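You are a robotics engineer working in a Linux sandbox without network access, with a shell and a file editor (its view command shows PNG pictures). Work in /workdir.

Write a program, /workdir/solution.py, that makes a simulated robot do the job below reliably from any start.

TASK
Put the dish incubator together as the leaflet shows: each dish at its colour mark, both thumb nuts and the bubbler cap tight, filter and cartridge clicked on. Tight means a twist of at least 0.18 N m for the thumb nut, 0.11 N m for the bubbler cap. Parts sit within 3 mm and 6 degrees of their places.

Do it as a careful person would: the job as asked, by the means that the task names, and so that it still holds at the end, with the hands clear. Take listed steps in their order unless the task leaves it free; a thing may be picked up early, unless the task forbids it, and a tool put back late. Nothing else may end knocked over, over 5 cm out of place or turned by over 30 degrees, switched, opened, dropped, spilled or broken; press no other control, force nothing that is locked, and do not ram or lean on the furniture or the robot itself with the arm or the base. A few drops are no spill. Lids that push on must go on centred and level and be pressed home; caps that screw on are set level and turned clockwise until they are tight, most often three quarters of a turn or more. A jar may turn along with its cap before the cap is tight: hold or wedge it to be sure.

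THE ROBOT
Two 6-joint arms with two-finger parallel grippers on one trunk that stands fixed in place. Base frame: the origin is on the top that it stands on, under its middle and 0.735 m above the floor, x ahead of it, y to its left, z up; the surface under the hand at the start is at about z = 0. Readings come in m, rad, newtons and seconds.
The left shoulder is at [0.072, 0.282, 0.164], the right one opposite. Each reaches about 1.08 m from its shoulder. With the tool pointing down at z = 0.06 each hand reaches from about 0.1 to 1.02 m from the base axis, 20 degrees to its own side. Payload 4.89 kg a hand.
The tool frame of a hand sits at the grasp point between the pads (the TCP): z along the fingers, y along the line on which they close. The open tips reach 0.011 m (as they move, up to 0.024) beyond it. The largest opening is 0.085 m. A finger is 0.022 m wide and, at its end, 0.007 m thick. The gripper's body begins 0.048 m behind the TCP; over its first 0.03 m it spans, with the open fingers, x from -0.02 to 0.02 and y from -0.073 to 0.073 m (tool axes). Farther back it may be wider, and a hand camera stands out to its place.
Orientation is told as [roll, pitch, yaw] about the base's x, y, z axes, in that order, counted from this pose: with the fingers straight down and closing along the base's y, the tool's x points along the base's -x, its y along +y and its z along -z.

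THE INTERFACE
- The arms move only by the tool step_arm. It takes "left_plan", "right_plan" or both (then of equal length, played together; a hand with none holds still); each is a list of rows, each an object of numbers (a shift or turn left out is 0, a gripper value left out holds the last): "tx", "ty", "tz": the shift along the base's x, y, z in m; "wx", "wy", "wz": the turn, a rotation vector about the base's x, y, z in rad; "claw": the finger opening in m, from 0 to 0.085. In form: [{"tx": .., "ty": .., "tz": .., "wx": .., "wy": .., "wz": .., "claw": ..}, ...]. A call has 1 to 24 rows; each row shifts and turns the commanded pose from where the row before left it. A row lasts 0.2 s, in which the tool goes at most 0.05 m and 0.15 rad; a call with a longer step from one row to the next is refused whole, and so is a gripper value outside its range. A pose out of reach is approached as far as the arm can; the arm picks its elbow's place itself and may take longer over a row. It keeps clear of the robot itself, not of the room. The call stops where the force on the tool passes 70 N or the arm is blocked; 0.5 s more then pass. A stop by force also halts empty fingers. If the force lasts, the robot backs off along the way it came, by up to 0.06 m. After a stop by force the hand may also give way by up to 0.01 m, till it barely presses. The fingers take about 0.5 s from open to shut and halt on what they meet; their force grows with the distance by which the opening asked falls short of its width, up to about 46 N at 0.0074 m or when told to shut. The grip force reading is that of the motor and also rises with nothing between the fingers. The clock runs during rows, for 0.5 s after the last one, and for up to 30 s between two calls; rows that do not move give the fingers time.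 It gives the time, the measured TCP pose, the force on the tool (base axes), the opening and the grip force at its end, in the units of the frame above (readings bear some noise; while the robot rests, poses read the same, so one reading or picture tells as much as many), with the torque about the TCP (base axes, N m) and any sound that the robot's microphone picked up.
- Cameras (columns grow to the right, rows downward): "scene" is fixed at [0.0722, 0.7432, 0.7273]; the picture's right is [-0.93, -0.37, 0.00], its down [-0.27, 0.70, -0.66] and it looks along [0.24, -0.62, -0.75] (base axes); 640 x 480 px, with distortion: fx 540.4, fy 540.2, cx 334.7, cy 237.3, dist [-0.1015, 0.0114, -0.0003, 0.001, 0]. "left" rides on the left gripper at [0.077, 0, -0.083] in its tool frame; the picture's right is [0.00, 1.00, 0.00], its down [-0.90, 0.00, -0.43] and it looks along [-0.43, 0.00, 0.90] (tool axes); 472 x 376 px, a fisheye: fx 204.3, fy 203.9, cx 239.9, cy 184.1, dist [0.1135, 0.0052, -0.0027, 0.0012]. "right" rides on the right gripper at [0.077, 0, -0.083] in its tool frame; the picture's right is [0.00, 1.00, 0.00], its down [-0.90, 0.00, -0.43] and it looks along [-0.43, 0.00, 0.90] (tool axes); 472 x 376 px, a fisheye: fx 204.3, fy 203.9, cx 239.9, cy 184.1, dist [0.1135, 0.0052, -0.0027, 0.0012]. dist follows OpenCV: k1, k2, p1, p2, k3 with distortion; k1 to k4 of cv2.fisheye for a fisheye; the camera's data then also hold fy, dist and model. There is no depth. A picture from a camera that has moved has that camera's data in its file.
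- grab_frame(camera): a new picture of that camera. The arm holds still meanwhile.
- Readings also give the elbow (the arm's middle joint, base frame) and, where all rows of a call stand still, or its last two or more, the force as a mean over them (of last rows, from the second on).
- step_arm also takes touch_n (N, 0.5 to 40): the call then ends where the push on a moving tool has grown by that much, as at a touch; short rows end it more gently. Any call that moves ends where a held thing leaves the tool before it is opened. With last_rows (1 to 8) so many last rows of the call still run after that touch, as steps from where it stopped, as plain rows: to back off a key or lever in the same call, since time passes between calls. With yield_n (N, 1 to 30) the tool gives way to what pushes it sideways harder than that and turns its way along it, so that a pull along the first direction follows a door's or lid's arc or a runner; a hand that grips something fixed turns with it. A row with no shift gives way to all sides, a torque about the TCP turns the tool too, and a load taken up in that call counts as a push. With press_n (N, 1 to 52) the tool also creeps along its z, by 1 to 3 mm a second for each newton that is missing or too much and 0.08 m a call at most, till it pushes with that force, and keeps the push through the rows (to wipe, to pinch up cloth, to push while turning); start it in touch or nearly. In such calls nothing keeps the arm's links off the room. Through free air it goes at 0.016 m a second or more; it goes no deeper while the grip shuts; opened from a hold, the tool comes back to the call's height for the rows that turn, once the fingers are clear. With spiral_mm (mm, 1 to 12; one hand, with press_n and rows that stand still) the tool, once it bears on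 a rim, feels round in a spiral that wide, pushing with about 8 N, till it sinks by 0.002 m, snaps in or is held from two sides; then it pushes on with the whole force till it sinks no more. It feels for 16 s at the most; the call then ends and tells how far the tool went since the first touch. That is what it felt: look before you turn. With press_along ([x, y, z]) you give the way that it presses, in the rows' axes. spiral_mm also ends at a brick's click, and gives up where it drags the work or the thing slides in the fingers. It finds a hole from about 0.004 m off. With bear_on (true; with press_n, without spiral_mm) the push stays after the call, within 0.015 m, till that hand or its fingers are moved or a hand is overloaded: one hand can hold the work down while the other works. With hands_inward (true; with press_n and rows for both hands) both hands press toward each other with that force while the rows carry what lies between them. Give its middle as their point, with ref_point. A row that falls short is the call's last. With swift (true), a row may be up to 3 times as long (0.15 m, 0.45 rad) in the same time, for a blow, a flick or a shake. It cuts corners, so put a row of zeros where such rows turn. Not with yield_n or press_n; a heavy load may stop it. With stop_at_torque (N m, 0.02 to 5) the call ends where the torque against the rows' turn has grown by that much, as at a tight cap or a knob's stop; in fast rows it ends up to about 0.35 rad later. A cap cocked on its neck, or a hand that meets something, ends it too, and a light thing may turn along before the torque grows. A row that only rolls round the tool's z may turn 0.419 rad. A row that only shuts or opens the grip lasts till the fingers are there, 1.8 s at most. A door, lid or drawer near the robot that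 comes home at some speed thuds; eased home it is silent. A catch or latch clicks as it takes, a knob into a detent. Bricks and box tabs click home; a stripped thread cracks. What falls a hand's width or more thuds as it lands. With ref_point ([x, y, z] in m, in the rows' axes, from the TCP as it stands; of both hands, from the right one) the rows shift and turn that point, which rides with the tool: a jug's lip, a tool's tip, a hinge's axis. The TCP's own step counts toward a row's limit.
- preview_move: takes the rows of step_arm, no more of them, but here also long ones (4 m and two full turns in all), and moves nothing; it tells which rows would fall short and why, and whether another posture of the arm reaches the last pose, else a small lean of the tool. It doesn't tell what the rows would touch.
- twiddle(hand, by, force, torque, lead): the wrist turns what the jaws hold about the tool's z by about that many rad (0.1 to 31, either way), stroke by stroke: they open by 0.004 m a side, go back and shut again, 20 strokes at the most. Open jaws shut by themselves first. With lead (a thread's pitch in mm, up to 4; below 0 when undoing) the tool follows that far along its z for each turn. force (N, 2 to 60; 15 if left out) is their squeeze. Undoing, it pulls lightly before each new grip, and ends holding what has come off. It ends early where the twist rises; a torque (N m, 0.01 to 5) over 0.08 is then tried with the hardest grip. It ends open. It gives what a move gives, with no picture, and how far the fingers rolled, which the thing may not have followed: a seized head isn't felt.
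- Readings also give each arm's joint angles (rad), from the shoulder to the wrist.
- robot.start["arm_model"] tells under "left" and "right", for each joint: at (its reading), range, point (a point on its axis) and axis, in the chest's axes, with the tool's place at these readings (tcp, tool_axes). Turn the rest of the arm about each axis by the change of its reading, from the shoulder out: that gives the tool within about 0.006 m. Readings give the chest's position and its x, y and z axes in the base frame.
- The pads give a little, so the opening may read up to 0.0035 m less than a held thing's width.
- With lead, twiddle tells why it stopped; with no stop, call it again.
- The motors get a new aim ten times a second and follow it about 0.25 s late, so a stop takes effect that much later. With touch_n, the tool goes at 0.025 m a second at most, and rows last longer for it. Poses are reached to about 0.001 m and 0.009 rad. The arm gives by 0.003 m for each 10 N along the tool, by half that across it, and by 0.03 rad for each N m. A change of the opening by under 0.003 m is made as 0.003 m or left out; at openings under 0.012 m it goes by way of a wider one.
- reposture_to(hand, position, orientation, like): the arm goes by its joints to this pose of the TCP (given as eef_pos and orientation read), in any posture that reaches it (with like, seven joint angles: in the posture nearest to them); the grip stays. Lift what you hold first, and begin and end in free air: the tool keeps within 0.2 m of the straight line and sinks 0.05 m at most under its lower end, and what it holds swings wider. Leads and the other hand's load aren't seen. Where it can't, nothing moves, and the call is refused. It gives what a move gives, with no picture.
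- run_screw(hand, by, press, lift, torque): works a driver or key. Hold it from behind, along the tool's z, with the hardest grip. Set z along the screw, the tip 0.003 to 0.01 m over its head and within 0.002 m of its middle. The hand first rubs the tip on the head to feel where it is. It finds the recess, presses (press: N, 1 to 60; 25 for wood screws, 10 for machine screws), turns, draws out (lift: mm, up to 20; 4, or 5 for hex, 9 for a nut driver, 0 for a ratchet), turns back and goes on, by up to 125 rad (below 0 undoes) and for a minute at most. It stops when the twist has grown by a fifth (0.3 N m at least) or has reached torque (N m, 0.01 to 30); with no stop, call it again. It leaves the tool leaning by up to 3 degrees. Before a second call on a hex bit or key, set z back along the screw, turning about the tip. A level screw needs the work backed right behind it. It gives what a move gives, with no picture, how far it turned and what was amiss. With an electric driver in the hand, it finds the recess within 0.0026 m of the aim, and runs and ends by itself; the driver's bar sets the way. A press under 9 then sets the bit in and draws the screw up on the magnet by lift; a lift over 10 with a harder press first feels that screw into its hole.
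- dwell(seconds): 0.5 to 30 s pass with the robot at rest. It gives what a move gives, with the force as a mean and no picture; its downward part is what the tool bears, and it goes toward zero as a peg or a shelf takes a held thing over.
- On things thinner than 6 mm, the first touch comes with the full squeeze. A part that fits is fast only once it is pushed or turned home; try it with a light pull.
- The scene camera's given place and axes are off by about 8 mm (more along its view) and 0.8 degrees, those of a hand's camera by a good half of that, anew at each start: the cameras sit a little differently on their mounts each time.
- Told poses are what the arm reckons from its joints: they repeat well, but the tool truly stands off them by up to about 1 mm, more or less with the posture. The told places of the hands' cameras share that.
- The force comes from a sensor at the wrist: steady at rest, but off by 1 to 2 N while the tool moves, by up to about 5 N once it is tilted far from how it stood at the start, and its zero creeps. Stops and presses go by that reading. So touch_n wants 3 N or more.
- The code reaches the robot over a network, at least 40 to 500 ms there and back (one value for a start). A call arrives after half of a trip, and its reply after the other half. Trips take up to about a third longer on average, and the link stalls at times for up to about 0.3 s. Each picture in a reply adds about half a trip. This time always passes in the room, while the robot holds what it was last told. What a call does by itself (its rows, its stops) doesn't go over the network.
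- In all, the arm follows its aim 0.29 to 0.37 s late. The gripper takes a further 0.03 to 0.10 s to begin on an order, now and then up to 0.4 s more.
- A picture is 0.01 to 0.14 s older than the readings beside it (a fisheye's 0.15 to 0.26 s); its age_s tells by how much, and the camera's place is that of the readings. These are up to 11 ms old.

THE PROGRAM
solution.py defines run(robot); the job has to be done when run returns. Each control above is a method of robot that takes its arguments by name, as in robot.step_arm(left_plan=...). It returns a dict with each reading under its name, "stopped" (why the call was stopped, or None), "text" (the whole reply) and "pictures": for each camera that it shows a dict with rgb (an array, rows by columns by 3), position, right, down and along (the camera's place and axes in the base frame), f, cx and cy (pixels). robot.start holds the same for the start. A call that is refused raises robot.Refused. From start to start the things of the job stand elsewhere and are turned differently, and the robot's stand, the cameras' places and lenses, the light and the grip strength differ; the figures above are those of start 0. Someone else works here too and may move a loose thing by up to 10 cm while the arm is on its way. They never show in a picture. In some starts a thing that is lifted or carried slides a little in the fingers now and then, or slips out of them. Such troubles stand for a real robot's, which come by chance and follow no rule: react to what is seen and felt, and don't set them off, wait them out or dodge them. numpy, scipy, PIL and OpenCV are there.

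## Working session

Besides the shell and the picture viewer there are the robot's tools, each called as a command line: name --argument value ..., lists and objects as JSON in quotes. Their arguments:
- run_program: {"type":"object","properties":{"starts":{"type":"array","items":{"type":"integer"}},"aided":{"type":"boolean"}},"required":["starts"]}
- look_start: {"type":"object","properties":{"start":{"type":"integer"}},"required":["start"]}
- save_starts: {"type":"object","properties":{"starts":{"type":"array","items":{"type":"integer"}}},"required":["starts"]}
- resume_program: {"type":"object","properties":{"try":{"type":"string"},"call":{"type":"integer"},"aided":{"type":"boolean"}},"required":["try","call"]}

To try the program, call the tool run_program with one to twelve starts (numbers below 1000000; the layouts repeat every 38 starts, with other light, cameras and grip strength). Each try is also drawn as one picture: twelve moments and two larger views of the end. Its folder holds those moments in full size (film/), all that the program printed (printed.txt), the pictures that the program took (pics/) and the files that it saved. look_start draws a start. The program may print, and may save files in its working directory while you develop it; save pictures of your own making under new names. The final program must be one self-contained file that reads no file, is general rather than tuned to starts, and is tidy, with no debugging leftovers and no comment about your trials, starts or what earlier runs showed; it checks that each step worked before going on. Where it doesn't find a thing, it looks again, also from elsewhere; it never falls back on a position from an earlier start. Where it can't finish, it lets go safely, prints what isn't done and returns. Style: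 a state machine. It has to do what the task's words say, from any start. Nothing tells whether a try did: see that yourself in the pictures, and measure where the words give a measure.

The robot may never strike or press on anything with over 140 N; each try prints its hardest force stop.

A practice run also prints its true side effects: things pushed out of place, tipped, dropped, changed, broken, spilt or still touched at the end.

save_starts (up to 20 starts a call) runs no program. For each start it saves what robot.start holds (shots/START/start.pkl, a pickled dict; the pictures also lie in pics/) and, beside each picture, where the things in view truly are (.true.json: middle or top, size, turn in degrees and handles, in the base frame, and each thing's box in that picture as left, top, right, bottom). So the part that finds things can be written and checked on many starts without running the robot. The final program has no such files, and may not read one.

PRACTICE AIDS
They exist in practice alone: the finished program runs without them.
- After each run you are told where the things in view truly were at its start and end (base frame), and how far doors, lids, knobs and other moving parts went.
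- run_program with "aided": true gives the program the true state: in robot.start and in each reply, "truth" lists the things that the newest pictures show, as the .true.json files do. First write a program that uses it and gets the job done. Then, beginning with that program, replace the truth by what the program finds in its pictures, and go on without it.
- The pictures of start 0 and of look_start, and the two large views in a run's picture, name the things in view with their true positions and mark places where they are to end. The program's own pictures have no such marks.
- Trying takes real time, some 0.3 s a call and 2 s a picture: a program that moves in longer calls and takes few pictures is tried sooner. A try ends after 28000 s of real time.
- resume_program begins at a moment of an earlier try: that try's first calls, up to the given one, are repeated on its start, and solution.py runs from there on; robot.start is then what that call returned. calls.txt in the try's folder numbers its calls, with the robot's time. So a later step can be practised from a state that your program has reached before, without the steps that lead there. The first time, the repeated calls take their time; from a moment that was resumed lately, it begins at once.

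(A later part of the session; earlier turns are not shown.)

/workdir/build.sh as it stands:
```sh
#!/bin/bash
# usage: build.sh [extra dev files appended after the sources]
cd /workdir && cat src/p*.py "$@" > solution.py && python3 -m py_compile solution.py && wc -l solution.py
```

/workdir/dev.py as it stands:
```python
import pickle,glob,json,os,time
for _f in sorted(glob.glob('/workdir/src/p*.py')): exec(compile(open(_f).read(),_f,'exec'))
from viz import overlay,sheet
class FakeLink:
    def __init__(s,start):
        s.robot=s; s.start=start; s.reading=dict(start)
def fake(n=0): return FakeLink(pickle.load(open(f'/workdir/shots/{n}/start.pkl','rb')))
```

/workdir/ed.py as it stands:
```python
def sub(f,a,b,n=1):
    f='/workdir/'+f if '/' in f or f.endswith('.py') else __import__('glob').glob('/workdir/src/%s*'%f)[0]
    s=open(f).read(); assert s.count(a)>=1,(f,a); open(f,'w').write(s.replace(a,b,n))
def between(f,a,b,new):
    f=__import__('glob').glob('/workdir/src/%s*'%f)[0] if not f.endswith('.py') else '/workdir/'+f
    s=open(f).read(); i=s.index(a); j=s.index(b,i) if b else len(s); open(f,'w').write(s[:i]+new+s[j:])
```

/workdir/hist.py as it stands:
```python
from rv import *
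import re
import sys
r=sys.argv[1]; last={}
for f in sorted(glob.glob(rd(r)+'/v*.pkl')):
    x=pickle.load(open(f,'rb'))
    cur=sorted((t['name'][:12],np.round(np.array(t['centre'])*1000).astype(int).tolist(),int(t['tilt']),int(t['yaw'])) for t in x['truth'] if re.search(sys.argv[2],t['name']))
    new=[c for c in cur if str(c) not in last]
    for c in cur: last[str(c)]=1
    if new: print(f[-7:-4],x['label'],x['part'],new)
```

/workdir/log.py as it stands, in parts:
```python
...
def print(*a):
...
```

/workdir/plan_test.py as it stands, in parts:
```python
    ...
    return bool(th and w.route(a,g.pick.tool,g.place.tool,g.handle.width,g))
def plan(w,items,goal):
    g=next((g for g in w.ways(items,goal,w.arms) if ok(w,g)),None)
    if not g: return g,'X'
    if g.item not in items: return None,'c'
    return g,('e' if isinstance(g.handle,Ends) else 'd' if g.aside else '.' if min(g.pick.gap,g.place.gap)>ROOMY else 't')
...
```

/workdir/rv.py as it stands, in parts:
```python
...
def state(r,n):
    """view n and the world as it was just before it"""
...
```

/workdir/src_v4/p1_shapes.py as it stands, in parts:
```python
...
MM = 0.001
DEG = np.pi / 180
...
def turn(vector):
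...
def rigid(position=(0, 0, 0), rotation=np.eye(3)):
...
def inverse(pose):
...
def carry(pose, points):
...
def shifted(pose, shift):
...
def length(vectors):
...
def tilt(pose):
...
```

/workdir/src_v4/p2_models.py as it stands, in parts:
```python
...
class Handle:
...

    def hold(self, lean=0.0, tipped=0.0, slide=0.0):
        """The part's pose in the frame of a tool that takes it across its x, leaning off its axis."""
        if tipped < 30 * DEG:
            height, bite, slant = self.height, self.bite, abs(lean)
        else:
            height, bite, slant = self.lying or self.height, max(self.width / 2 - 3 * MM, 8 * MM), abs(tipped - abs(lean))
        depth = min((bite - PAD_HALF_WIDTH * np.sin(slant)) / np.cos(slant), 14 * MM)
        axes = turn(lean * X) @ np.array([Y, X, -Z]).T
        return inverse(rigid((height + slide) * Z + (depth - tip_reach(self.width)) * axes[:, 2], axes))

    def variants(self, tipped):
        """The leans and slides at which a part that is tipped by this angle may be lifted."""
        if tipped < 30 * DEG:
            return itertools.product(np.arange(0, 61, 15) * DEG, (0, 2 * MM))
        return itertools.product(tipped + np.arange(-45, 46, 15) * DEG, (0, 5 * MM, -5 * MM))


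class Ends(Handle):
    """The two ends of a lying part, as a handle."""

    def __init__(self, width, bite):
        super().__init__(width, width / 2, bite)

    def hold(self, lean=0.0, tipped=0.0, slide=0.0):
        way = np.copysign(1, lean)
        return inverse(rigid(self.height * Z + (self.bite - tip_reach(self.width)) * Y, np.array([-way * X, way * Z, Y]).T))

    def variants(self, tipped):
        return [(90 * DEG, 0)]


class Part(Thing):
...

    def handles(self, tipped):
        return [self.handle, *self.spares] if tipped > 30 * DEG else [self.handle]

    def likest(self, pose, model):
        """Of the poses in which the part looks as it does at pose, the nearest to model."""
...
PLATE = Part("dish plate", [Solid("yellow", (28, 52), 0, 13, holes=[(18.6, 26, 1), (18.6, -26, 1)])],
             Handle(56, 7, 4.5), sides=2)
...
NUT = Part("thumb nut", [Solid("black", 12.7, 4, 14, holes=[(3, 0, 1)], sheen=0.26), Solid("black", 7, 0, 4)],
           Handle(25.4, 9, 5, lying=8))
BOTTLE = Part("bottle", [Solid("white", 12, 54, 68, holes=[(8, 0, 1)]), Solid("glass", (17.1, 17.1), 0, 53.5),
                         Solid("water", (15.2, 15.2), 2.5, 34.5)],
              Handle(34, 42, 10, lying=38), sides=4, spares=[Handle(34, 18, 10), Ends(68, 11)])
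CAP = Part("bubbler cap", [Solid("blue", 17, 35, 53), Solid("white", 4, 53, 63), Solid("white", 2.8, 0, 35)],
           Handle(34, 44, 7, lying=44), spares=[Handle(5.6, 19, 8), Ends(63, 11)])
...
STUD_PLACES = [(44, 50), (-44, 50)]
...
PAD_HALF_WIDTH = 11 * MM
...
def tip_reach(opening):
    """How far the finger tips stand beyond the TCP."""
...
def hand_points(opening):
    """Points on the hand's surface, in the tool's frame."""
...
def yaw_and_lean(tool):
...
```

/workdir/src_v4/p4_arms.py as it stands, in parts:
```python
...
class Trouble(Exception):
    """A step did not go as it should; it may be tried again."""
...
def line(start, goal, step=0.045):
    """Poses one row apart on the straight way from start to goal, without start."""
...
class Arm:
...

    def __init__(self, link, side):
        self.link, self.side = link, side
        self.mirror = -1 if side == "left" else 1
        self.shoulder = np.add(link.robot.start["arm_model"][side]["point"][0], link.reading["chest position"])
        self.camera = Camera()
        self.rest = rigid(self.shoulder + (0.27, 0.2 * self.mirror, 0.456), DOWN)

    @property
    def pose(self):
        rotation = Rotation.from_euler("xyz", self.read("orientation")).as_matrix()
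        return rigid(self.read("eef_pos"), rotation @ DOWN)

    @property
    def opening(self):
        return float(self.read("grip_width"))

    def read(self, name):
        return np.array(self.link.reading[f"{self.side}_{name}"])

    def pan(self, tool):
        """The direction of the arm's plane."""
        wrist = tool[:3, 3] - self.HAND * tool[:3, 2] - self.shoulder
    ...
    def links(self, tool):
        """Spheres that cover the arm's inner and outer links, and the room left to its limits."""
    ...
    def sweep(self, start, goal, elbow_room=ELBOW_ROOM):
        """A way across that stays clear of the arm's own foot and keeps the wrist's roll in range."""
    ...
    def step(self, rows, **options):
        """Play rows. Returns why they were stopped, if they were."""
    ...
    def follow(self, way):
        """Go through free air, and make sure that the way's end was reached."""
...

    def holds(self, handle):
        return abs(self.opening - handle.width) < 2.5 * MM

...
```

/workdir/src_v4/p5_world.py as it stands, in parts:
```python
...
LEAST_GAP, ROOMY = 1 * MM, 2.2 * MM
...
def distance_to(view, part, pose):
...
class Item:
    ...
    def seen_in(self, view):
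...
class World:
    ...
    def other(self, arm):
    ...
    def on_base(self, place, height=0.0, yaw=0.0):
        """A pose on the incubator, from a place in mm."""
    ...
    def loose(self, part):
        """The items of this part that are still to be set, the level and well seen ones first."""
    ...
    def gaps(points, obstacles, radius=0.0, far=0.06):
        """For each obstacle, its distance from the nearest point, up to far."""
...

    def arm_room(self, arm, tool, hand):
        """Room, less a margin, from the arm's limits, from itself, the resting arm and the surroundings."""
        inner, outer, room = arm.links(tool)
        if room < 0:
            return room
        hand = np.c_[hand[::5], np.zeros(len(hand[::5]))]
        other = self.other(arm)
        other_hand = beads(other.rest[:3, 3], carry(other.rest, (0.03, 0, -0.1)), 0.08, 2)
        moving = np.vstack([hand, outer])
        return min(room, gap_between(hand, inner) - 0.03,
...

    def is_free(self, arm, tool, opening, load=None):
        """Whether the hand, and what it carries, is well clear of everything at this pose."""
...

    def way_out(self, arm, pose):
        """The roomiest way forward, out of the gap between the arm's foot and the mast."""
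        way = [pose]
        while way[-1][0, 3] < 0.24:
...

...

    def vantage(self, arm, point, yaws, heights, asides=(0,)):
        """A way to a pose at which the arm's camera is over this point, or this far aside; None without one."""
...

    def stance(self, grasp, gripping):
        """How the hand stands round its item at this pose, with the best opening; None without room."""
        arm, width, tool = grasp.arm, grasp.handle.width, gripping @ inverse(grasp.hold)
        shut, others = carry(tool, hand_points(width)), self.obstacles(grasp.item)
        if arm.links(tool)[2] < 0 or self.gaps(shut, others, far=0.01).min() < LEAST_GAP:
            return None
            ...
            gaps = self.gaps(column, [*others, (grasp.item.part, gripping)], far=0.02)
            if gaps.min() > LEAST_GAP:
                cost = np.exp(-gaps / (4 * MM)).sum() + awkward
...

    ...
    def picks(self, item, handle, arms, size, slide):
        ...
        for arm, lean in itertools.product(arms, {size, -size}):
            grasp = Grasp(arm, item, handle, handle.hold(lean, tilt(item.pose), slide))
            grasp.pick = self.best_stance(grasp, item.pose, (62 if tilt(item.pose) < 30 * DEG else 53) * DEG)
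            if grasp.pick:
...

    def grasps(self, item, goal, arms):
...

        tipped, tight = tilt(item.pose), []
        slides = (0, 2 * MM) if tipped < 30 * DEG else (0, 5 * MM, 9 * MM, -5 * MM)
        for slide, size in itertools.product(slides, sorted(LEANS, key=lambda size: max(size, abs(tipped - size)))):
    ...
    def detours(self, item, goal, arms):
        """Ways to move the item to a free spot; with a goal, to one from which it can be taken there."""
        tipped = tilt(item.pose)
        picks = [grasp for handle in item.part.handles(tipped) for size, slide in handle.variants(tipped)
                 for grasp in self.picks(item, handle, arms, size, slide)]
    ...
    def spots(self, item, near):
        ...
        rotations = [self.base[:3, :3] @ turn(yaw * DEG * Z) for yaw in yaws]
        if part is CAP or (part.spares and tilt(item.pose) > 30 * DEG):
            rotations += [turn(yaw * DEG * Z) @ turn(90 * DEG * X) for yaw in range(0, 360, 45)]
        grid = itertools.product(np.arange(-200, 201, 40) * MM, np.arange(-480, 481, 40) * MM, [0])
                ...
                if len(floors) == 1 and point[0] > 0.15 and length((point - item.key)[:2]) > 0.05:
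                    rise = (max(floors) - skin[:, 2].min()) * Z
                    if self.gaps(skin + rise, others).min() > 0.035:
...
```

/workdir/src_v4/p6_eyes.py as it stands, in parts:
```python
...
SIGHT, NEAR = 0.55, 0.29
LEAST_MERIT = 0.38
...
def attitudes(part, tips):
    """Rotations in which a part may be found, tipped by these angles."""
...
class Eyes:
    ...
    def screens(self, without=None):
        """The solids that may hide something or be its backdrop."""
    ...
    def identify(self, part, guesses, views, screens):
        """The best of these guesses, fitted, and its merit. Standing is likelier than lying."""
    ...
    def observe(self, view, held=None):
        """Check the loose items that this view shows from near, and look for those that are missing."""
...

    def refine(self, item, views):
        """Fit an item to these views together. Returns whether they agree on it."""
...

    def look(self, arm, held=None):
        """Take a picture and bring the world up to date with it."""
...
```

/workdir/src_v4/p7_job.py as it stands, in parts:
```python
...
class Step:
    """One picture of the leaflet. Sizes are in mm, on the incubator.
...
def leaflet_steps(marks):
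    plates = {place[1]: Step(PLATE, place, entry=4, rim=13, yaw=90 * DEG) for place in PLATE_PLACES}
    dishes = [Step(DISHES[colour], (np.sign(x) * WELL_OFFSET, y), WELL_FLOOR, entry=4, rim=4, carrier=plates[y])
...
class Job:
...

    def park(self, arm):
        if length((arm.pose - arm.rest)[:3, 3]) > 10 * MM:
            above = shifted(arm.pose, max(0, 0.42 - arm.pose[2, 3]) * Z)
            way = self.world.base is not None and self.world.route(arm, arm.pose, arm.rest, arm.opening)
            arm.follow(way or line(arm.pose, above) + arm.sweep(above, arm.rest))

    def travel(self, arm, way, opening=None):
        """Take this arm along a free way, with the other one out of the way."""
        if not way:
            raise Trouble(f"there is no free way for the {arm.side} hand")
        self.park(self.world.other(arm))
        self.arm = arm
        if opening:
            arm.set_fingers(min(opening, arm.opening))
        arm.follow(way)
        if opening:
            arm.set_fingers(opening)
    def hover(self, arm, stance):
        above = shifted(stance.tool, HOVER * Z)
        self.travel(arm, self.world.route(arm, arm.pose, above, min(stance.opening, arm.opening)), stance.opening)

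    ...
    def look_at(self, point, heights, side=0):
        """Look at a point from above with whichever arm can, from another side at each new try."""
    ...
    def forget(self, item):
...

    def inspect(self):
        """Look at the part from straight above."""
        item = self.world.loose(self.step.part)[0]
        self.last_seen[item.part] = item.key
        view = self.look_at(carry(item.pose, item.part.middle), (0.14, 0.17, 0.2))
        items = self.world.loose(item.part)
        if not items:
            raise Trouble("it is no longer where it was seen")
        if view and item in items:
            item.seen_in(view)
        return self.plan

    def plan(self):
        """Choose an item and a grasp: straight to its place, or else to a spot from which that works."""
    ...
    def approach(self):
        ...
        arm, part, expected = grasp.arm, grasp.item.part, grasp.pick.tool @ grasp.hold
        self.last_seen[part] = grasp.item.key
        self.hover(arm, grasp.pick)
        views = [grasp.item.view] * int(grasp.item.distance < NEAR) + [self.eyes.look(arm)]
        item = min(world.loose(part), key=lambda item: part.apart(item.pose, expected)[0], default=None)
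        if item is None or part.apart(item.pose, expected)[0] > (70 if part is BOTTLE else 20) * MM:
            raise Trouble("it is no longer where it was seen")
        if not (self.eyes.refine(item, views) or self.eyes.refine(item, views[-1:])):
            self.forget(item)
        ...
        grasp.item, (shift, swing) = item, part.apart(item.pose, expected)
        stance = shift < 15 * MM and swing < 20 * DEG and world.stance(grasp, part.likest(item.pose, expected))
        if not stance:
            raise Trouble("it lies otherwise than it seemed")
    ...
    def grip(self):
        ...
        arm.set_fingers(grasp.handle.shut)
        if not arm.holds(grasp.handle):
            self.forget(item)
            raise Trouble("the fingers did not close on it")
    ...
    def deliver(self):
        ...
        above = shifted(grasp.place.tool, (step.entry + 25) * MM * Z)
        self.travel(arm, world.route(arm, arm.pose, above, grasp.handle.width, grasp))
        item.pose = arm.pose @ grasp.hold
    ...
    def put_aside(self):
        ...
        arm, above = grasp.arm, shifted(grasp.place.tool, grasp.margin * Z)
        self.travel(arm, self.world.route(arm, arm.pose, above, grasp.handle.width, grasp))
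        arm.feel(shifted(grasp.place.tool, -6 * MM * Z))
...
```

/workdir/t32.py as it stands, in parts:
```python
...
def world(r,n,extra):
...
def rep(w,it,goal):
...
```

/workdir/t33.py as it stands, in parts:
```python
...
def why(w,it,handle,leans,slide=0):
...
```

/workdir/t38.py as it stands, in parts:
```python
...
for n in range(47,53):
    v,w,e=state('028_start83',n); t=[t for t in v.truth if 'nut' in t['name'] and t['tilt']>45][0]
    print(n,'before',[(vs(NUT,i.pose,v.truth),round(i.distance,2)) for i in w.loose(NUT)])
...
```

```bash
cd /workdir && python3 - <<'E'
from ed import *
between('p5','    def way_out(','    def vantage(','''    def way_out(self, arm, pose, ahead):
        """The roomiest way forward to this x: from between the arm's foot and the mast, or off a wall."""
        way = [pose]
        while way[-1][0, 3] < ahead:
            options = [shifted(way[-1], np.array([20, aside, 0]) * MM) for aside in (0, -6, 6, -15, 15)]
            way.append(max(options, key=lambda tool: self.arm_room(arm, tool)))
        return way

    def route(self, arm, start, goal, opening, load=None):
        """The lowest free way that goes straight up, across and straight down; None without one."""
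        def free(way):
            return all(self.is_free(arm, tool, opening, load) for tool in way)

        ceilings = sorted({0.3, max(0.3, start[2, 3], goal[2, 3])})
        for ahead, ceiling, height in itertools.product((-1, 0.24, 0.36), ceilings, np.arange(0.11, 0.42, 0.02)):
            above = [rigid((*pose[:2, 3], np.clip(pose[2, 3], height, max(height, ceiling))), pose[:3, :3])
                     for pose in (start, goal)]
            up, down = line(start, above[0]), line(above[1], goal)
            if free(above) and all(self.arm_room(arm, tool) > -5 * MM for tool in up + down):
                out, back = (self.way_out(arm, pose, ahead) for pose in above)
                across = out[1:] + arm.sweep(out[-1], back[-1]) + back[-2::-1]
                if free(across):
                    return up + across + down
        return None

''')
sub('p5','''    def arm_room(self, arm, tool, hand):
''','''    def arm_room(self, arm, tool, points=None):
''')
sub('p5','''        hand = np.c_[hand[::5], np.zeros(len(hand[::5]))]
''','''        points = carry(tool, hand_points(0.0)) if points is None else points
        hand = np.pad(points[::5], ((0, 0), (0, 1)))
''')
sub('p5','''        if part is CAP or (part.spares and tilt(item.pose) > 30 * DEG):
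            rotations += [turn(yaw * DEG * Z) @ turn(90 * DEG * X) for yaw in range(0, 360, 45)]''','''        if part is CAP or (part.can_lie and tilt(item.pose) > 30 * DEG):
            tip = 45 if part is NUT else 90  # from there a nut rights itself
            rotations += [turn(yaw * DEG * Z) @ turn(tip * DEG * X) for yaw in range(0, 360, 45)]''')
sub('p7','Step(PLATE, place, entry=4, rim=13','Step(PLATE, place, entry=4, rim=8')
between('p7','    def park(','    def travel(','''    def park(self, arm):
        if length((arm.pose - arm.rest)[:3, 3]) < 10 * MM:
            return
        if self.world.base is None:
            above = shifted(arm.pose, max(0, 0.42 - arm.pose[2, 3]) * Z)
            arm.follow(line(arm.pose, above) + arm.sweep(above, arm.rest))
        else:
            arm.follow(self.way(arm, arm.rest, arm.opening))

    def way(self, arm, goal, opening, load=None):
        way = self.world.route(arm, arm.pose, goal, opening, load)
        if not way:
            raise Trouble(f"there is no free way for the {arm.side} hand")
        return way

''')
sub('p7','''        if not way:
            raise Trouble(f"there is no free way for the {arm.side} hand")
        self.park(self.world.other(arm))
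        self.arm = arm''','''        self.park(self.world.other(arm))
        self.arm = arm''')
sub('p7','self.world.route(arm, arm.pose, above, min(stance.opening, arm.opening))','self.way(arm, above, min(stance.opening, arm.opening))')
sub('p7','self.world.route(arm, arm.pose, above, grasp.handle.width, grasp)','self.way(arm, above, grasp.handle.width, grasp)')
sub('p7','world.route(arm, arm.pose, above, grasp.handle.width, grasp)','self.way(arm, above, grasp.handle.width, grasp)')
E
./build.sh log.py; grep -n -v "settle\|feel" runs/028_start108/log.txt | sed -n '/yellow/,$p' | cut -c1-150; python3 hist.py 028_start108 yellow; python3 rv.py 028_start108 38 39 40 42 44 45
```

```text
2113 solution.py
1:survey   None        c30 v0 t51 r125 cpu16.7 missing ['dish plate'] {'blue': (69, 93), 'red': (69, 7), 'green': (-69, 93), 'yellow': (-69, 7)} cam [
2:inspect  dish plate  c34 v10 t74 r165 cpu0.4 
3:plan     dish plate  c35 v11 t74 r167 cpu0.3 left lean 0/0 gap 8.0/8.1 aside False
4:approach dish plate  c38 v11 t81 r182 cpu0.3 err[ 0.   0.  -0.5] tilt 0/0 yaw 0
5:grip     dish plate  c41 v12 t87 r197 cpu0.0 w 56.0
6:deliver  dish plate  c43 v12 t93 r214 cpu0.4 hold err[-0.7  0.3  0.1] tilt 0/0 yaw -0 base[0.4 0.9]
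8:seat     dish plate  c48 v13 t104 r241 cpu0.0 
10:check    dish plate  c49 v13 t104 r243 cpu0.1 
11:inspect  dish plate  c53 v14 t109 r255 cpu0.1 
12:plan     dish plate  c54 v15 t109 r256 cpu0.1 left lean 11/0 gap 6.2/8.1 aside False
13:approach dish plate  c57 v15 t114 r273 cpu0.4 err[0.2 1.2 1. ] tilt 11/11 yaw 1
14:grip     dish plate  c60 v16 t120 r291 cpu0.0 w 56.0
15:deliver  dish plate  c62 v16 t125 r312 cpu0.3 hold err[0.7 0.5 1.1] tilt 0/0 yaw -0 base[-0.4  0.7]
17:seat     dish plate  c67 v17 t136 r352 cpu0.0 
19:check    dish plate  c68 v17 t136 r355 cpu0.1 
20:inspect  blue dish   c72 v18 t148 r381 cpu4.2 
21:plan     blue dish   c73 v19 t148 r389 cpu1.2 right lean 30/30 gap 9.1/5.1 aside False
22:approach blue dish   c78 v19 t163 r407 cpu0.3 err[-0.2  0.  -0. ] tilt 0/0 yaw 0
23:grip     blue dish   c81 v20 t170 r425 cpu0.0 w 36.4
25:deliver  blue dish   c83 v20 t175 r447 cpu0.2 hold err[0.6 0.1 0.2] tilt 0/0 yaw 0 base[-0.2 -0.5]
27:seat     blue dish   c88 v21 t186 r469 cpu0.0 
29:check    blue dish   c90 v21 t189 r474 cpu0.3 
30:inspect  red dish    c95 v22 t197 r490 cpu2.3 
31:plan     red dish    c96 v23 t197 r497 cpu1.4 right lean 15/15 gap 9.5/5.5 aside False
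32:approach red dish    c99 v23 t205 r505 cpu0.2 err[ 0.2  0.5 -0. ] tilt 0/0 yaw 0
33:grip     red dish    c102 v24 t212 r518 cpu0.0 w 36.8
35:deliver  red dish    c104 v24 t216 r530 cpu0.1 hold err[0.1 0.2 0.5] tilt 0/0 yaw 0 base[-0.6 -0.7]
37:seat     red dish    c109 v25 t227 r558 cpu0.0 
39:check    red dish    c110 v25 t227 r560 cpu0.1 
40:inspect  green dish  c114 v26 t234 r579 cpu1.1 
41:plan     green dish  c115 v27 t234 r585 cpu1.1 right lean 15/15 gap 9.5/5.5 aside False
42:approach green dish  c118 v27 t242 r598 cpu0.2 err[ 0.5  0.7 -0. ] tilt 0/0 yaw 0
43:grip     green dish  c121 v28 t248 r617 cpu0.0 w 36.8
45:deliver  green dish  c123 v28 t253 r636 cpu0.1 hold err[-1.  -0.2  0. ] tilt 0/0 yaw 0 base[0.2 0.5]
47:seat     green dish  c128 v29 t264 r677 cpu0.0 
49:check    green dish  c129 v29 t264 r679 cpu0.1 
50:inspect  yellow dish c133 v30 t270 r692 cpu0.1 
51:plan     yellow dish c135 v31 t275 r704 cpu0.8 left lean 15/15 gap 6.3/5.5 aside False
52:approach yellow dish c139 v31 t284 r722 cpu0.2 err[ 0.3  0.8 -0. ] tilt 0/0 yaw 0
53:yellow dish: it lies otherwise than it seemed
54:recover  yellow dish c140 v32 t286 r725 cpu0.0 
55:inspect  yellow dish c146 v32 t299 r745 cpu0.2 
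56:plan     yellow dish c150 v33 t304 r755 cpu1.4 right lean 45/45 gap 5.5/4.5 aside False
57:approach yellow dish c153 v33 t312 r772 cpu0.2 err[ 0.4  0.6 -0. ] tilt 0/0 yaw 0
58:grip     yellow dish c156 v34 t318 r789 cpu0.0 w 33.2
59:yellow dish: the fingers did not close on it
60:recover  yellow dish c158 v34 t322 r796 cpu0.0 
61:seek     yellow dish c162 v34 t328 r808 cpu0.3 
62:inspect  yellow dish c165 v35 t332 r816 cpu0.1 
63:plan     yellow dish c166 v36 t332 r819 cpu1.0 right lean 30/30 gap 9.1/5.1 aside False
64:approach yellow dish c169 v36 t339 r828 cpu0.2 err[ 0.1  0.7 -0. ] tilt 0/0 yaw 0
65:grip     yellow dish c172 v37 t345 r843 cpu0.0 w 34.8
66:     . step_arm ['stopped in row 20 (right hand): the held thing left the tool'] z 117.7
67:deliver  yellow dish c173 v37 t350 r855 cpu0.1 hold err[ -4.8 266.3  77.8] tilt 0/0 yaw 0 base[-1.6  1.3]
68:yellow dish: the right hand did not get where it was sent: stopped in row 20 (right hand): the held thing left the tool; the commanded pose is now 
69:recover  yellow dish c175 v37 t353 r860 cpu0.0 
70:seek     yellow dish c179 v37 t360 r873 cpu0.3 
71:inspect  yellow dish c182 v38 t363 r878 cpu0.2 
72:plan     yellow dish c185 v39 t372 r895 cpu2.1 left lean 16/45 gap 4.8/10.5 aside True
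73:approach yellow dish c188 v39 t379 r905 cpu0.2 err[-0.   2.8 -7.1] tilt 0/29 yaw 0
74:yellow dish: it lies otherwise than it seemed
75:recover  yellow dish c188 v40 t379 r905 cpu0.0 
76:inspect  yellow dish c192 v40 t390 r921 cpu0.3 
77:plan     yellow dish c193 v41 t390 r924 cpu1.2 right lean 30/30 gap 2.7/7.1 aside False
78:approach yellow dish c196 v41 t398 r934 cpu0.2 err[-0.5  0.4 -0. ] tilt 31/29 yaw 0
79:yellow dish: it lies otherwise than it seemed
80:recover  yellow dish c197 v42 t400 r936 cpu0.0 
81:inspect  yellow dish c201 v42 t406 r945 cpu0.1 
82:plan     yellow dish c201 v43 t406 r951 cpu5.7 
83:yellow dish: neither hand can take it
84:recover  yellow dish c201 v43 t406 r951 cpu0.0 
85:seek     yellow dish c205 v43 t421 r985 cpu0.4 
86:inspect  yellow dish c208 v44 t424 r992 cpu0.2 
87:plan     yellow dish c209 v45 t424 r997 cpu1.3 right lean 30/30 gap 2.8/7.1 aside False
88:approach yellow dish c213 v45 t435 r1017 cpu0.5 err[-0.4  0.3  0. ] tilt 31/29 yaw 0
89:yellow dish: it lies otherwise than it seemed
90:give_up  yellow dish c213 v46 t435 r1017 cpu0.0 
91:Not done: yellow dish, cover, thumb nut, thumb nut, bottle, bubbler cap, gas filter, cartridge
92:finish   yellow dish c214 v46 t441 r1032 cpu0.0 
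93:real 1032 s, calls 214, pictures 46
000 survey None [('yellow cultu', [194, -394, 15], 0, -93)]
034 seek yellow dish [('yellow cultu', [212, -460, 15], 0, -95)]
037 seek yellow dish [('yellow cultu', [231, -157, 62], 29, -167)]
```

View /workdir/view/a.png

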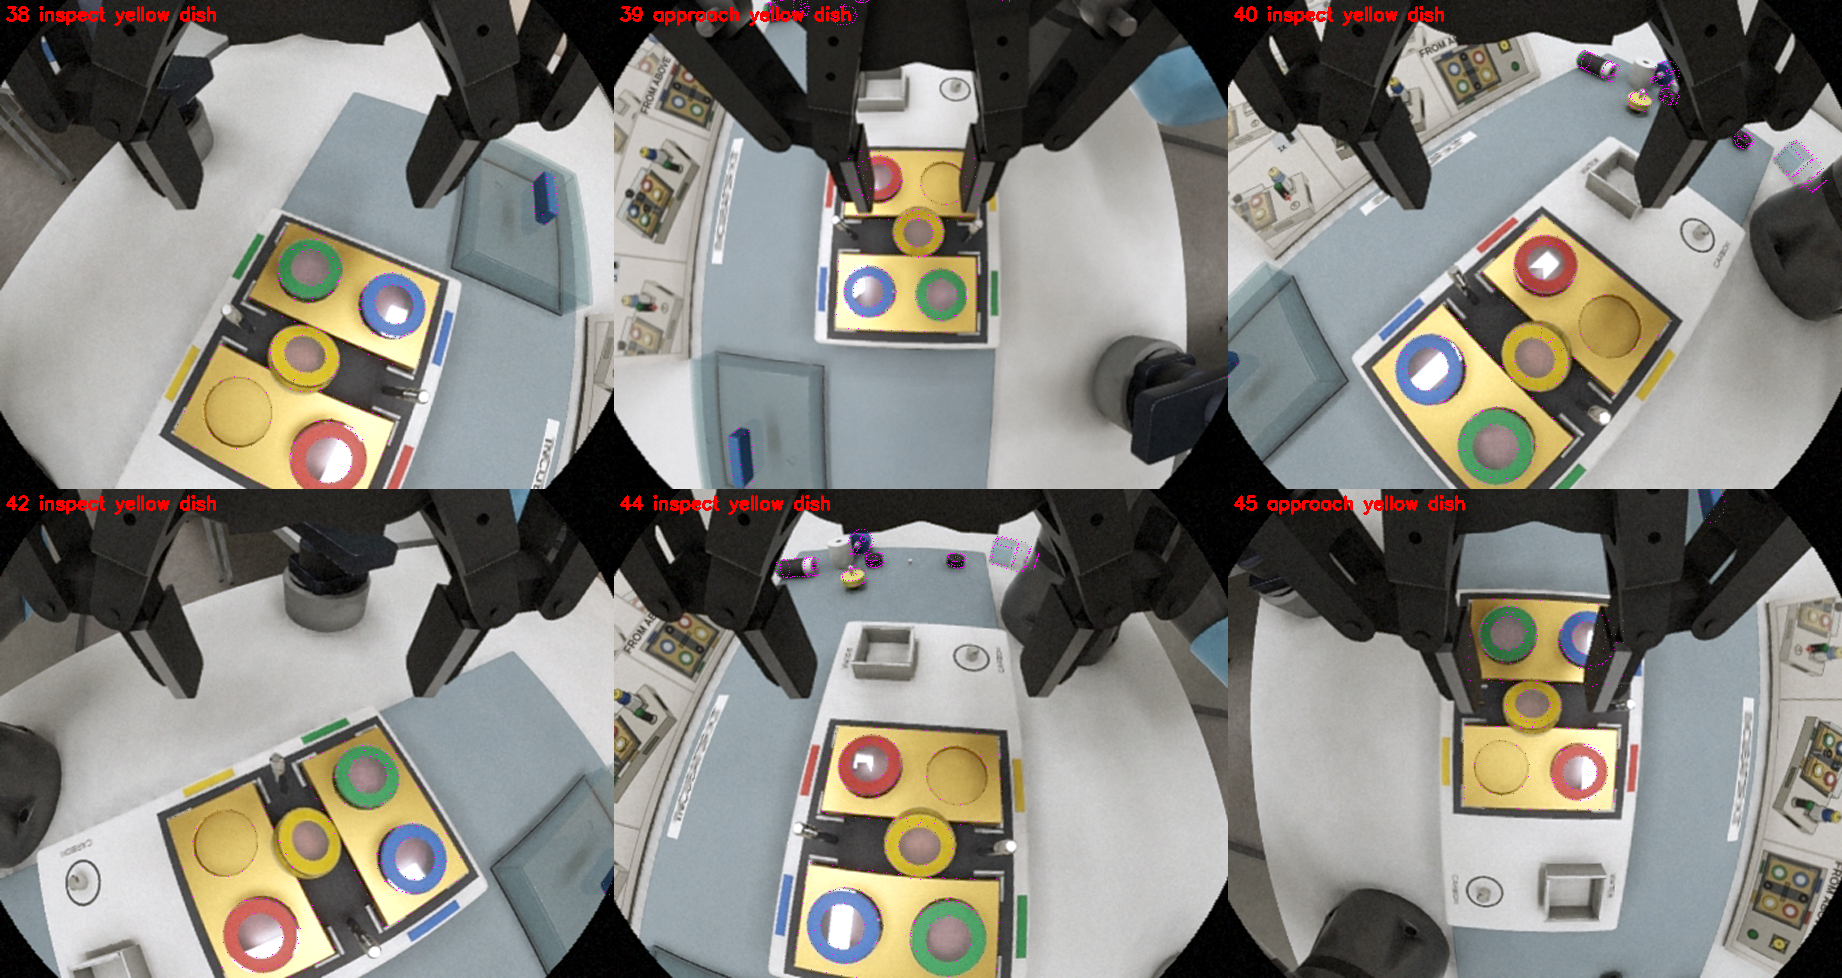

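```bash
cd /workdir && cat runs/02[78]*/log.txt | awk '/^plan /{lean=$0; sub(/.* lean /,"",lean); sub(/ gap.*/,"",lean)} /^grip /{n=$2; if($3 !~ /^c[0-9]/) n=$3; w[n]=w[n]" "$NF"("lean")"} END{for(k in w) print k, w[k]}' | python3 -c "
import sys,collections
for l in sys.stdin:
    a=l.split(); print(a[0],sorted(collections.Counter(a[1:]).items()))"
```

```text
cap [('33.5(45/45)', 4), ('33.6(0/0)', 1), ('33.6(15/75)', 2), ('33.7(45/45)', 2), ('34.0(0/0)', 3), ('34.0(15/75)', 1), ('34.0(30/60)', 1), ('34.0(45/45)', 1), ('34.1(45/45)', 2), ('34.3(30/60)', 1), ('34.3(45/45)', 4), ('34.5(45/45)', 2), ('5.5(0/0)', 1), ('62.7(0/0)', 2), ('62.8(0/0)', 2), ('62.9(0/0)', 4)]
dish [('32.3(0/0)', 1), ('33.2(0/0)', 2), ('33.2(45/45)', 1), ('34.8(30/30)', 1), ('36.3(0/0)', 6), ('36.4(0/0)', 16), ('36.4(30/30)', 1), ('36.5(0/0)', 4), ('36.7(0/0)', 25), ('36.8(0/0)', 6), ('36.8(15/15)', 3), ('36.9(0/0)', 33)]
nut [('0.0(0/0)', 1), ('25.1(0/0)', 1), ('25.2(0/0)', 4), ('25.2(12/30)', 1), ('25.2(15/15)', 2), ('25.3(0/0)', 6), ('25.4(0/0)', 1), ('25.5(0/0)', 4), ('25.6(0/0)', 8), ('25.6(15/15)', 3), ('25.7(0/0)', 3), ('26.0(0/0)', 14), ('26.1(0/0)', 1), ('26.1(15/15)', 1)]
cartridge [('25.3(0/0)', 1), ('25.5(30/60)', 2), ('25.5(45/45)', 2), ('25.6(0/0)', 1), ('25.6(15/75)', 1), ('25.6(30/60)', 2), ('25.6(45/45)', 5), ('25.7(0/0)', 1), ('25.7(45/45)', 5), ('26.1(45/45)', 2), ('58.0(0/0)', 1)]
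plate [('10.0(0/0)', 1), ('55.9(0/0)', 6), ('55.9(15/15)', 2), ('56.0(0/0)', 23), ('56.0(11/0)', 1), ('56.0(15/15)', 3), ('56.0(7/0)', 1), ('56.1(0/0)', 3), ('56.1(15/15)', 5), ('56.2(0/0)', 2), ('56.2(9/0)', 2), ('76.4(15/15)', 1)]
filter [('29.1(0/0)', 1), ('29.3(0/0)', 1), ('29.5(0/0)', 2), ('29.6(0/0)', 9), ('29.9(0/0)', 1), ('30.0(0/0)', 6), ('30.1(0/0)', 1), ('37.7(21/30)', 3), ('37.7(22/30)', 1)]
bottle [('34.0(15/75)', 2), ('34.1(0/0)', 1), ('34.1(60/60)', 1), ('34.3(0/0)', 7), ('34.4(0/0)', 7), ('34.4(45/45)', 2), ('34.5(0/0)', 3)]
cover [('0.0(0/0)', 1), ('12.0(0/0)', 17), ('12.1(0/0)', 7), ('12.1(4/0)', 1)]
```

```bash
cd /workdir && python3 - <<'E'
from ed import *
between('p2','    def hold(self, lean=0.0, tipped=0.0, slide=0.0):\n        """The part','class Ends','''    def hold(self, lean=0.0, tipped=0.0, slide=0.0):
        """The part's pose in the frame of a tool that takes it across its x, leaning off its axis.

        Slanted pads take a standing part near their lower corners.
        """
        if tipped:
            height, bite = self.lying or self.height, max(self.width / 2 - 3 * MM, 8 * MM)
            slant, side = abs(tipped - abs(lean)), 0
        else:
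            height, bite = self.height, self.bite
            slant, side = abs(lean), np.clip(14 * np.sin(lean), -7, 7) * MM
        depth = min((bite - (PAD_HALF_WIDTH - abs(side)) * np.sin(slant)) / np.cos(slant), 14 * MM)
        axes = turn(lean * X) @ np.array([Y, X, -Z]).T
        return inverse(rigid((height + slide) * Z + axes @ (side, 0, depth - tip_reach(self.width)), axes))

    def variants(self, tipped):
        """The leans and slides at which a part that is tipped by this angle may be lifted."""
        if tipped:
            return itertools.product(tipped + np.arange(-45, 46, 15) * DEG, (0, 5 * MM, -5 * MM))
        return itertools.product(np.arange(0, 61, 15) * DEG, (0, 2 * MM))


''')
sub('p2','''    def handles(self, tipped):
        return [self.handle, *self.spares] if tipped > 30 * DEG else [self.handle]

''','')
sub('p2','''        return inverse(rigid(self.height * Z + (self.bite - tip_reach(self.width)) * Y, np.array([-way * X, way * Z, Y]).T))''','''        axes = np.array([-way * X, way * Z, Y]).T
        return inverse(rigid(self.height * Z + (self.bite - tip_reach(self.width)) * Y, axes))''')
sub('p5','''    @property
    def perched(self):''','''    @property
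    def tipped(self):
        """How far it has fallen over; 0 while it more or less stands."""
        return tilt(self.pose) if self.part.can_lie and tilt(self.pose) > 30 * DEG else 0

    @property
    def perched(self):''')
sub('p5','handle.hold(lean, tilt(item.pose), slide)','handle.hold(lean, item.tipped, slide)')
sub('p5','(62 if tilt(item.pose) < 30 * DEG else 53)','(53 if item.tipped else 62)')
sub('p5','tipped, tight = tilt(item.pose), []','tipped, tight = item.tipped, []')
sub('p5','slides = (0, 2 * MM) if tipped < 30 * DEG else (0, 5 * MM, 9 * MM, -5 * MM)','slides = (0, 5 * MM, 9 * MM, -5 * MM) if tipped else (0, 2 * MM)')
sub('p5','''        tipped = tilt(item.pose)
        picks = [grasp for handle in item.part.handles(tipped) for size, slide in handle.variants(tipped)''','''        handles = [item.part.handle, *(item.part.spares if item.tipped else ())]
        picks = [grasp for handle in handles for size, slide in handle.variants(item.tipped)''')
sub('p5','if part is CAP or (part.can_lie and tilt(item.pose) > 30 * DEG):','if part is CAP or item.tipped:')
sub('p5','''    def stance(self, grasp, gripping):
        """How the hand stands round its item at this pose, with the best opening; None without room."""''','''    def stance(self, grasp, gripping, slack=0.0):
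        """How the hand stands round its item at this pose, with the best opening; None without room."""''')
sub('p5','if arm.links(tool)[2] < 0 or self.gaps(shut, others, far=0.01).min() < LEAST_GAP:','if arm.links(tool)[2] < -3 * slack or self.gaps(shut, others, far=0.01).min() < LEAST_GAP - slack:')
sub('p5','''        if room < 0:
            return None
        roll''','''        if room < -3 * slack:
            return None
        roll''')
sub('p5','if gaps.min() > LEAST_GAP:','if gaps.min() > LEAST_GAP - slack:')
sub('p4','''    def holds(self, handle):
        return abs(self.opening - handle.width) < 2.5 * MM''','''    def holds(self, handle, within=2.5 * MM):
        return abs(self.opening - handle.width) < within''')
sub('p7','''        if not arm.holds(grasp.handle):
            self.forget(item)''','''        if not arm.holds(grasp.handle, 1.6 * MM):
            self.forget(item)''')
between('p6','    def refine(','    def look(','''    def refine(self, item, view, earlier):
        """Fit an item to this view, together with an earlier near one if they agree. Returns whether it is made out."""
        part = item.part
        tips = np.array([0, 45, 90] if part.can_lie else [0]) * DEG
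        pivots = [solid.centre for solid in (part.shown[::2] if part is BOTTLE else part.shown[:1])]
        guesses = [rigid(carry(item.pose, pivot) - rotation @ pivot, rotation)
                   for pivot, rotation in itertools.product(pivots, attitudes(part, tips))]
        near = earlier and distance_to(earlier, part, item.pose) < NEAR
        for views in ([earlier, view], [view]) if near else ([view],):
            pose, merit = self.identify(part, [item.pose, *guesses], views, self.screens(item))
            if merit > LEAST_MERIT:
                item.pose = pose
                item.seen_in(view)
                return True
        return False

''')
between('p7','    def inspect(','    def plan(','''    def inspect(self):
        """Look at the part from straight above."""
        item = self.world.loose(self.step.part)[0]
        self.last_seen[item.part], earlier = item.key, item.view
        view = self.look_at(carry(item.pose, item.part.middle), (0.14, 0.17, 0.2))
        items = self.world.loose(item.part)
        if not items:
            raise Trouble("it is no longer where it was seen")
        if view and item in items:
            self.eyes.refine(item, view, earlier)
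        return self.plan

''')
sub('p7','''        self.last_seen[part] = grasp.item.key
        self.hover(arm, grasp.pick)
        views = [grasp.item.view] * int(grasp.item.distance < NEAR) + [self.eyes.look(arm)]
''','''        self.last_seen[part], earlier = grasp.item.key, grasp.item.view
        self.hover(arm, grasp.pick)
        view = self.eyes.look(arm)
''')
sub('p7','if not (self.eyes.refine(item, views) or self.eyes.refine(item, views[-1:])):','if not self.eyes.refine(item, view, earlier):')
sub('p7','''        stance = shift < 15 * MM and swing < 20 * DEG and world.stance(grasp, part.likest(item.pose, expected))
        if not stance:''','''        stance = world.stance(grasp, part.likest(item.pose, expected), slack=1.5 * MM)
        if shift > 15 * MM or swing > 20 * DEG or not stance:''')
E
./build.sh log.py; cat plan_test.py; cat truthworld.py | head -40
```

```text
2125 solution.py
from dev import *
import sys,truth_tab
exec(open('/workdir/truthworld.py').read())
np.set_printoptions(precision=3,suppress=True,linewidth=200)
def world_of(n):
    T=truth_tab.things(n); L=fake(n); w=World([Arm(L,'left'),Arm(L,'right')]); w.base=w.bench=truth_base(T); w.items=truth_items(T)
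    lf=[t for t in T if 'leaflet' in t['name']]
    if lf: w.leaflet_shift=carry(inverse(w.bench),lf[0]['centre'])[1]
    for a in w.arms: L.reading[a.side+'_eef_pos']=a.rest[:3,3]
    return w,T
def ok(w,g):
    a=g.arm; th=w.route(a,a.rest,g.pick.tool,g.pick.opening)
    return bool(th and w.route(a,g.pick.tool,g.place.tool,g.handle.width,g))
def plan(w,items,goal):
    g=next((g for g in w.ways(items,goal,w.arms) if ok(w,g)),None)
    if not g: return g,'X'
    if g.item not in items: return None,'c'
    return g,('e' if isinstance(g.handle,Ends) else 'd' if g.aside else '.' if min(g.pick.gap,g.place.gap)>ROOMY else 't')
if __name__=='__main__':
  for n in map(int,sys.argv[1:]):
    w,T=world_of(n); steps=leaflet_steps(dict(zip(('blue','red','green','yellow'),MARK_PLACES))); out=''; t0=time.time()
    for s in steps:
        its=w.loose(s.part); goal=s.rest(w)
        if not its: out+=' ?'; it=Item(s.part,goal); w.items.append(it)
        elif tilt(its[0].pose)>25*DEG and len(its)==1:
            it=its[0]; p0=it.pose; h=max(x.centre[2]+x.half[2] for x in s.part.solids); c=carry(p0,Z*h/2); out+=' '+s.part.name.split()[-1][:4]+':'
            for k in range(8):
                it.pose=rigid(c,turn(k*45*DEG*Z))@shifted(p0,-c)
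                if w.gaps(carry(it.pose,s.part.skin),w.obstacles(it)[:1]+w.obstacles(it)[2:]).min()<-3*MM: out+='_'; continue
                out+=plan(w,[it],goal)[1]
        else:
            g,c=plan(w,sorted(its,key=lambda i:tilt(i.pose)),goal); out+=c if c=='.' else ' %s:%s '%(s.part.name,c); it=g.item if g else its[0]
        s.item=it; it.seated=True; it.pose=s.final(w)
    print(n,out,'%ds'%(time.time()-t0),flush=True)
NAMES={'dish plate':PLATE,'chamber cover':COVER,'thumb nut':NUT,'humidifier bottle':BOTTLE,'bubbler cap':CAP,'gas filter':FILTER,'carbon cartridge':CARTRIDGE,**{c+' culture dish':DISHES[c] for c in COLOURS}}
def truth_pose(t):
    part=NAMES[t['name']]; h=t['size'][2]; c=np.array(t['centre'])
    if t['tilt']>25: R=turn(Z*t['yaw']*DEG)@turn(Y*t['tilt']*DEG)
    else: R=turn(Z*(t['yaw']-(90 if part is COVER else 0))*DEG)
    p=c-R[:,2]*h/2
    if t['tilt']==0: p[2]=t['foot_top_z'][0]
    return rigid(p,R)
def truth_base(T):
    b=[t for t in T if t['name']=='incubator kit board'][0]
    R=turn(Z*(b['yaw']+90)*DEG); p=np.array(b['centre'])-R@np.array([.072,-.002,0]); p[2]=.048
    return rigid(p,R)
def truth_items(T): return [Item(NAMES[t['name']],truth_pose(t)) for t in T if t['name'] in NAMES]
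```

```bash
cd /workdir && (python3 plan_test.py $(seq 0 2 37) > /tmp/pa.txt 2>&1 & python3 plan_test.py $(seq 1 2 37) > /tmp/pb.txt 2>&1; wait); sort -n /tmp/pa.txt /tmp/pb.txt
```

```text
                                                                                              ~~~~~~~~~~^^^
                                                                                              ~~~~~~~~~~^^^
        ~~~~~~~~^^^
        ~~~~~~~~^^^
    T=truth_tab.things(n); L=fake(n); w=World([Arm(L,'left'),Arm(L,'right')]); w.base=w.bench=truth_base(T); w.items=truth_items(T)
    T=truth_tab.things(n); L=fake(n); w=World([Arm(L,'left'),Arm(L,'right')]); w.base=w.bench=truth_base(T); w.items=truth_items(T)
    w,T=world_of(n); steps=leaflet_steps(dict(zip(('blue','red','green','yellow'),MARK_PLACES))); out=''; t0=time.time()
    w,T=world_of(n); steps=leaflet_steps(dict(zip(('blue','red','green','yellow'),MARK_PLACES))); out=''; t0=time.time()
  File "/workdir/plan_test.py", line 21, in <module>
  File "/workdir/plan_test.py", line 21, in <module>
  File "/workdir/plan_test.py", line 6, in world_of
  File "/workdir/plan_test.py", line 6, in world_of
  File "<string>", line 10, in truth_base
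  File "<string>", line 10, in truth_base
0 .......... cap:._______. cart:d......d 18s
IndexError: list index out of range
IndexError: list index out of range
Traceback (most recent call last):
Traceback (most recent call last):
1 .......... cap:......... cart:..XXddXX 16s
2 .......... cap:_e____._. cart:..e..... 11s
3 .......... cap:t........ cart:..e..... 15s
4 .......... cap:...d.e... cart:........ 13s
5 .......... cap:....d.e.. cart:.....eee 18s
6 .......... cap:de.....d. cart:....d... 16s
7 ........ nut:XXXXXX.X. cap:......... cart:........ 21s
8 .......... cap:...edde.. cart:eedee... 31s
9 ........ nut:t.XXXX... cap:_de._..e. cart:...dddd. 26s
10 .......... cap:......... cart:ee...... 17s
11 ......... bott:dd....dd cap:d.tdde.d. cart:......ed 27s
12 .......... cap:......... cart:__dt__.e 11s
13 .......... cap:dde...... cart:........ 18s
14 .......... cap:_ee._.e_. cart:....edd. 16s
15 ......... ? cap:dt__de__. cart:........ 16s
16 .......... cap:...d.e... cart:........ 12s
17 .......... cap:....tdde. cart:..e..... 16s
18 .......... cap:.e.d..... cart:..e..... 16s
19 .......... cap:d.....d.. cart:d_d.._.t 18s
20 .......... cap:....d.d.. cart:.....d.. 14s
21 .......... cap:......... cart:........ 13s
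22 .......... cap:......... cart:.de..... 15s
23 .......... cap:....dddd.. 13s
24 .......... cap:..t.t.... cart:e....edd 18s
25 .......... cap:._.e___e. cart:.....edd 17s
26 .......... cap:d.....e.. cart:dt._.td_ 14s
27 .......... cap:e__.____. cart:........ 10s
28 .......... cap:dt._.ed_. cart:.t.d.... 15s
29 .......... cap:__e._.e_. cart:.....ee. 16s
```

```bash
cd /workdir && cat > t40.py <<'E'
from t33 import *
v,w,e=state('028_start83',49); e.observe(v); it=w.loose(NUT)[0]; print(it.pose[:3,2],it.tipped,[ (i.part.name,i.seated) for i in w.items])
why(w,it,NUT.handle,(-135,-120,-105,-90,-75,-60,60,75,90,105,120,135))
P=[g for size,slide in NUT.handle.variants(it.tipped) for g in w.picks(it,NUT.handle,w.arms,size,slide)]
for g in P: print(g.arm.side,round(length(yaw_and_lean(g.pick.tool)[1])/DEG),round(tilt(g.hold)/DEG),round(g.pick.gap/MM,1),round(g.pick.cost,2))
rep(w,it,w.on_base(STUD_PLACES[1],.044))
E
python3 t40.py
```

```text
[-0.2 -1.  -0. ] 1.5707963271037753 [('cover', True), ('dish plate', True), ('dish plate', True), ('yellow dish', True), ('red dish', True), ('blue dish', True), ('gas filter', False), ('cartridge', False), ('thumb nut', True), ('bubbler cap', False), ('green dish', True), ('bottle', False), ('thumb nut', False)]
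left -135 wrist bearing 80 lim/self/other/surr/obst/hand [ 35. 377.  40.  43. -20.   2.] [0 0 2 0 0 0]
left -120 wrist bearing 80 lim/self/other/surr/obst/hand [ 82. 408.  31.  44.  45.   3.] [0 0 1 0 0 0]
left -105 wrist bearing 80 lim/self/other/surr/obst/hand [133. 402.  22.  36.  45.   3.] [0 2 1 0 0 0]
left -90 wrist bearing -100 lim/self/other/surr/obst/hand [144. 372.   8.  14.  45.   2.] [2 2 1 0 0 0]
left -75 wrist bearing -100 lim/self/other/surr/obst/hand [ 75. 325.  -1. -19.  45.   1.] [2 2 1 0 0 0]
left 75 wrist bearing -100 lim/self/other/surr/obst/hand [ 44. 367.   0. -19.  45.   1.] [0 2 1 0 0 0]
left 90 wrist bearing -100 lim/self/other/surr/obst/hand [ 58. 407.   9.  14.  45.   2.] [0 2 1 0 0 0]
left 105 wrist bearing 80 lim/self/other/surr/obst/hand [ 67. 424.  22.  36.  45.   3.] [0 2 1 0 0 0]
left 120 wrist bearing 80 lim/self/other/surr/obst/hand [ 69. 415.  31.  44.  45.   3.] [0 0 1 0 0 0]
left 135 wrist bearing 80 lim/self/other/surr/obst/hand [ 35. 378.  40.  43. -20.   2.] [0 0 2 0 0 0]
right -135 wrist bearing 80 lim/self/other/surr/obst/hand [ 59.  60. 310. -25.  45.   2.] [0 0 0 2 0 0]
right 135 wrist bearing 80 lim/self/other/surr/obst/hand [ 95.  60. 310. -25.  45.   2.] [0 0 0 2 0 0]
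left 0 90 1.7 1.04
left 0 90 1.7 0.99
left 0 90 4.9 0.7
left 0 90 4.9 0.65
left 15 75 2.8 0.79
left 15 75 2.8 0.73
left 15 75 4.7 0.61
left 15 75 4.7 0.55
left 30 60 3.4 0.71
left 30 60 3.4 0.65
left 30 60 4.4 0.61
left 30 60 4.4 0.55
thumb nut grasps [] 0.2
thumb nut detours [] 2.7
```

```bash
cd /workdir && sed -i 's/tip = 45 if part is NUT/tip = 60 if part is NUT/' src/p5_world.py && python3 t40.py | tail -2; python3 plan_test.py 7 9
```

```text
thumb nut grasps [] 0.1
thumb nut detours ['left w25 lean 30/60 gap 4.4 route on', 'left w25 lean 30/60 gap 4.4 route on', 'left w25 lean 30/60 gap 4.4 route on'] 2.9
7 ........ nut:XXXXXX.X. cap:......... cart:........ 19s
9 ........ nut:t.XXXX... cap:_de._..e. cart:...dddd. 23s
```

```bash
cd /workdir && sed -i 's/rise = (max(floors) - skin\[:, 2\].min()) \* Z/rise = (max(floors) + 1 * MM - skin[:, 2].min()) * Z/' src/p5_world.py && python3 t40.py | tail -1; python3 plan_test.py 7 9
```

```text
thumb nut detours ['left w25 lean 15/45 gap 4.7 route on', 'left w25 lean 15/45 gap 4.7 route on', 'left w25 lean 15/45 gap 4.7 route on'] 2.7
7 ........ nut:XXdXXX.X. cap:......... cart:........ 18s
9 ........ nut:t.XXXX... cap:_de._..e. cart:...dddd. 24s
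```

```bash
cd /workdir && grep -A1 "step_arm.*left the tool" runs/0*/log.txt | cut -c1-210 | sed -E 's/ +/ /g'; grep -c "slipped out" runs/0*/log.txt | grep -v ':0'
```

```text
runs/027_start76/log.txt: . step_arm ['stopped in row 7 (right hand): the held thing left the tool'] z 199.5
runs/027_start76/log.txt-deliver cover c158 v32 t267 r451 cpu0.0 hold err[ -62.8 -102.9 124.5] tilt 0/0 yaw -0 base[-0.2 -0.5]
--
runs/027_start76/log.txt: . step_arm ['stopped in row 9 (left hand): the held thing left the tool'] z 199.8
runs/027_start76/log.txt-deliver cover c196 v38 t332 r562 cpu0.0 hold err[ -6.8 -90. 124.8] tilt 0/0 yaw -32 base[ 0.1 -4.1]
--
runs/027_start76/log.txt: . step_arm ['heard: thud', 'stopped in row 8 (left hand): the held thing left the tool'] z 145.3
runs/027_start76/log.txt-deliver thumb nut c305 v52 t606 r1228 cpu0.1 hold err[ 29.9 -91.1 109.2] tilt 0/0 yaw 0 
--
runs/027_start77/log.txt: . step_arm ['heard: thud', 'stopped in row 9 (left hand): the held thing left the tool'] z 170.3
runs/027_start77/log.txt-put_aside blue dish c133 v20 t218 r340 cpu0.0 
--
runs/028_start106/log.txt: . step_arm ['stopped in row 7 (right hand): the held thing left the tool'] z 129.7
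runs/028_start106/log.txt-deliver yellow dish c150 v32 t288 r736 cpu0.0 hold err[-0.7 56.7 92.2] tilt 0/0 yaw 0 base[ 1.9 -0. ]
--
runs/028_start108/log.txt: . step_arm ['stopped in row 20 (right hand): the held thing left the tool'] z 117.7
runs/028_start108/log.txt-deliver yellow dish c173 v37 t350 r855 cpu0.1 hold err[ -4.8 266.3 77.8] tilt 0/0 yaw 0 base[-1.6 1.3]
```

```bash
cd /workdir && ./build.sh log.py && python3 -m pyflakes solution.py 2>/dev/null | head
```

```text
2125 solution.py
```

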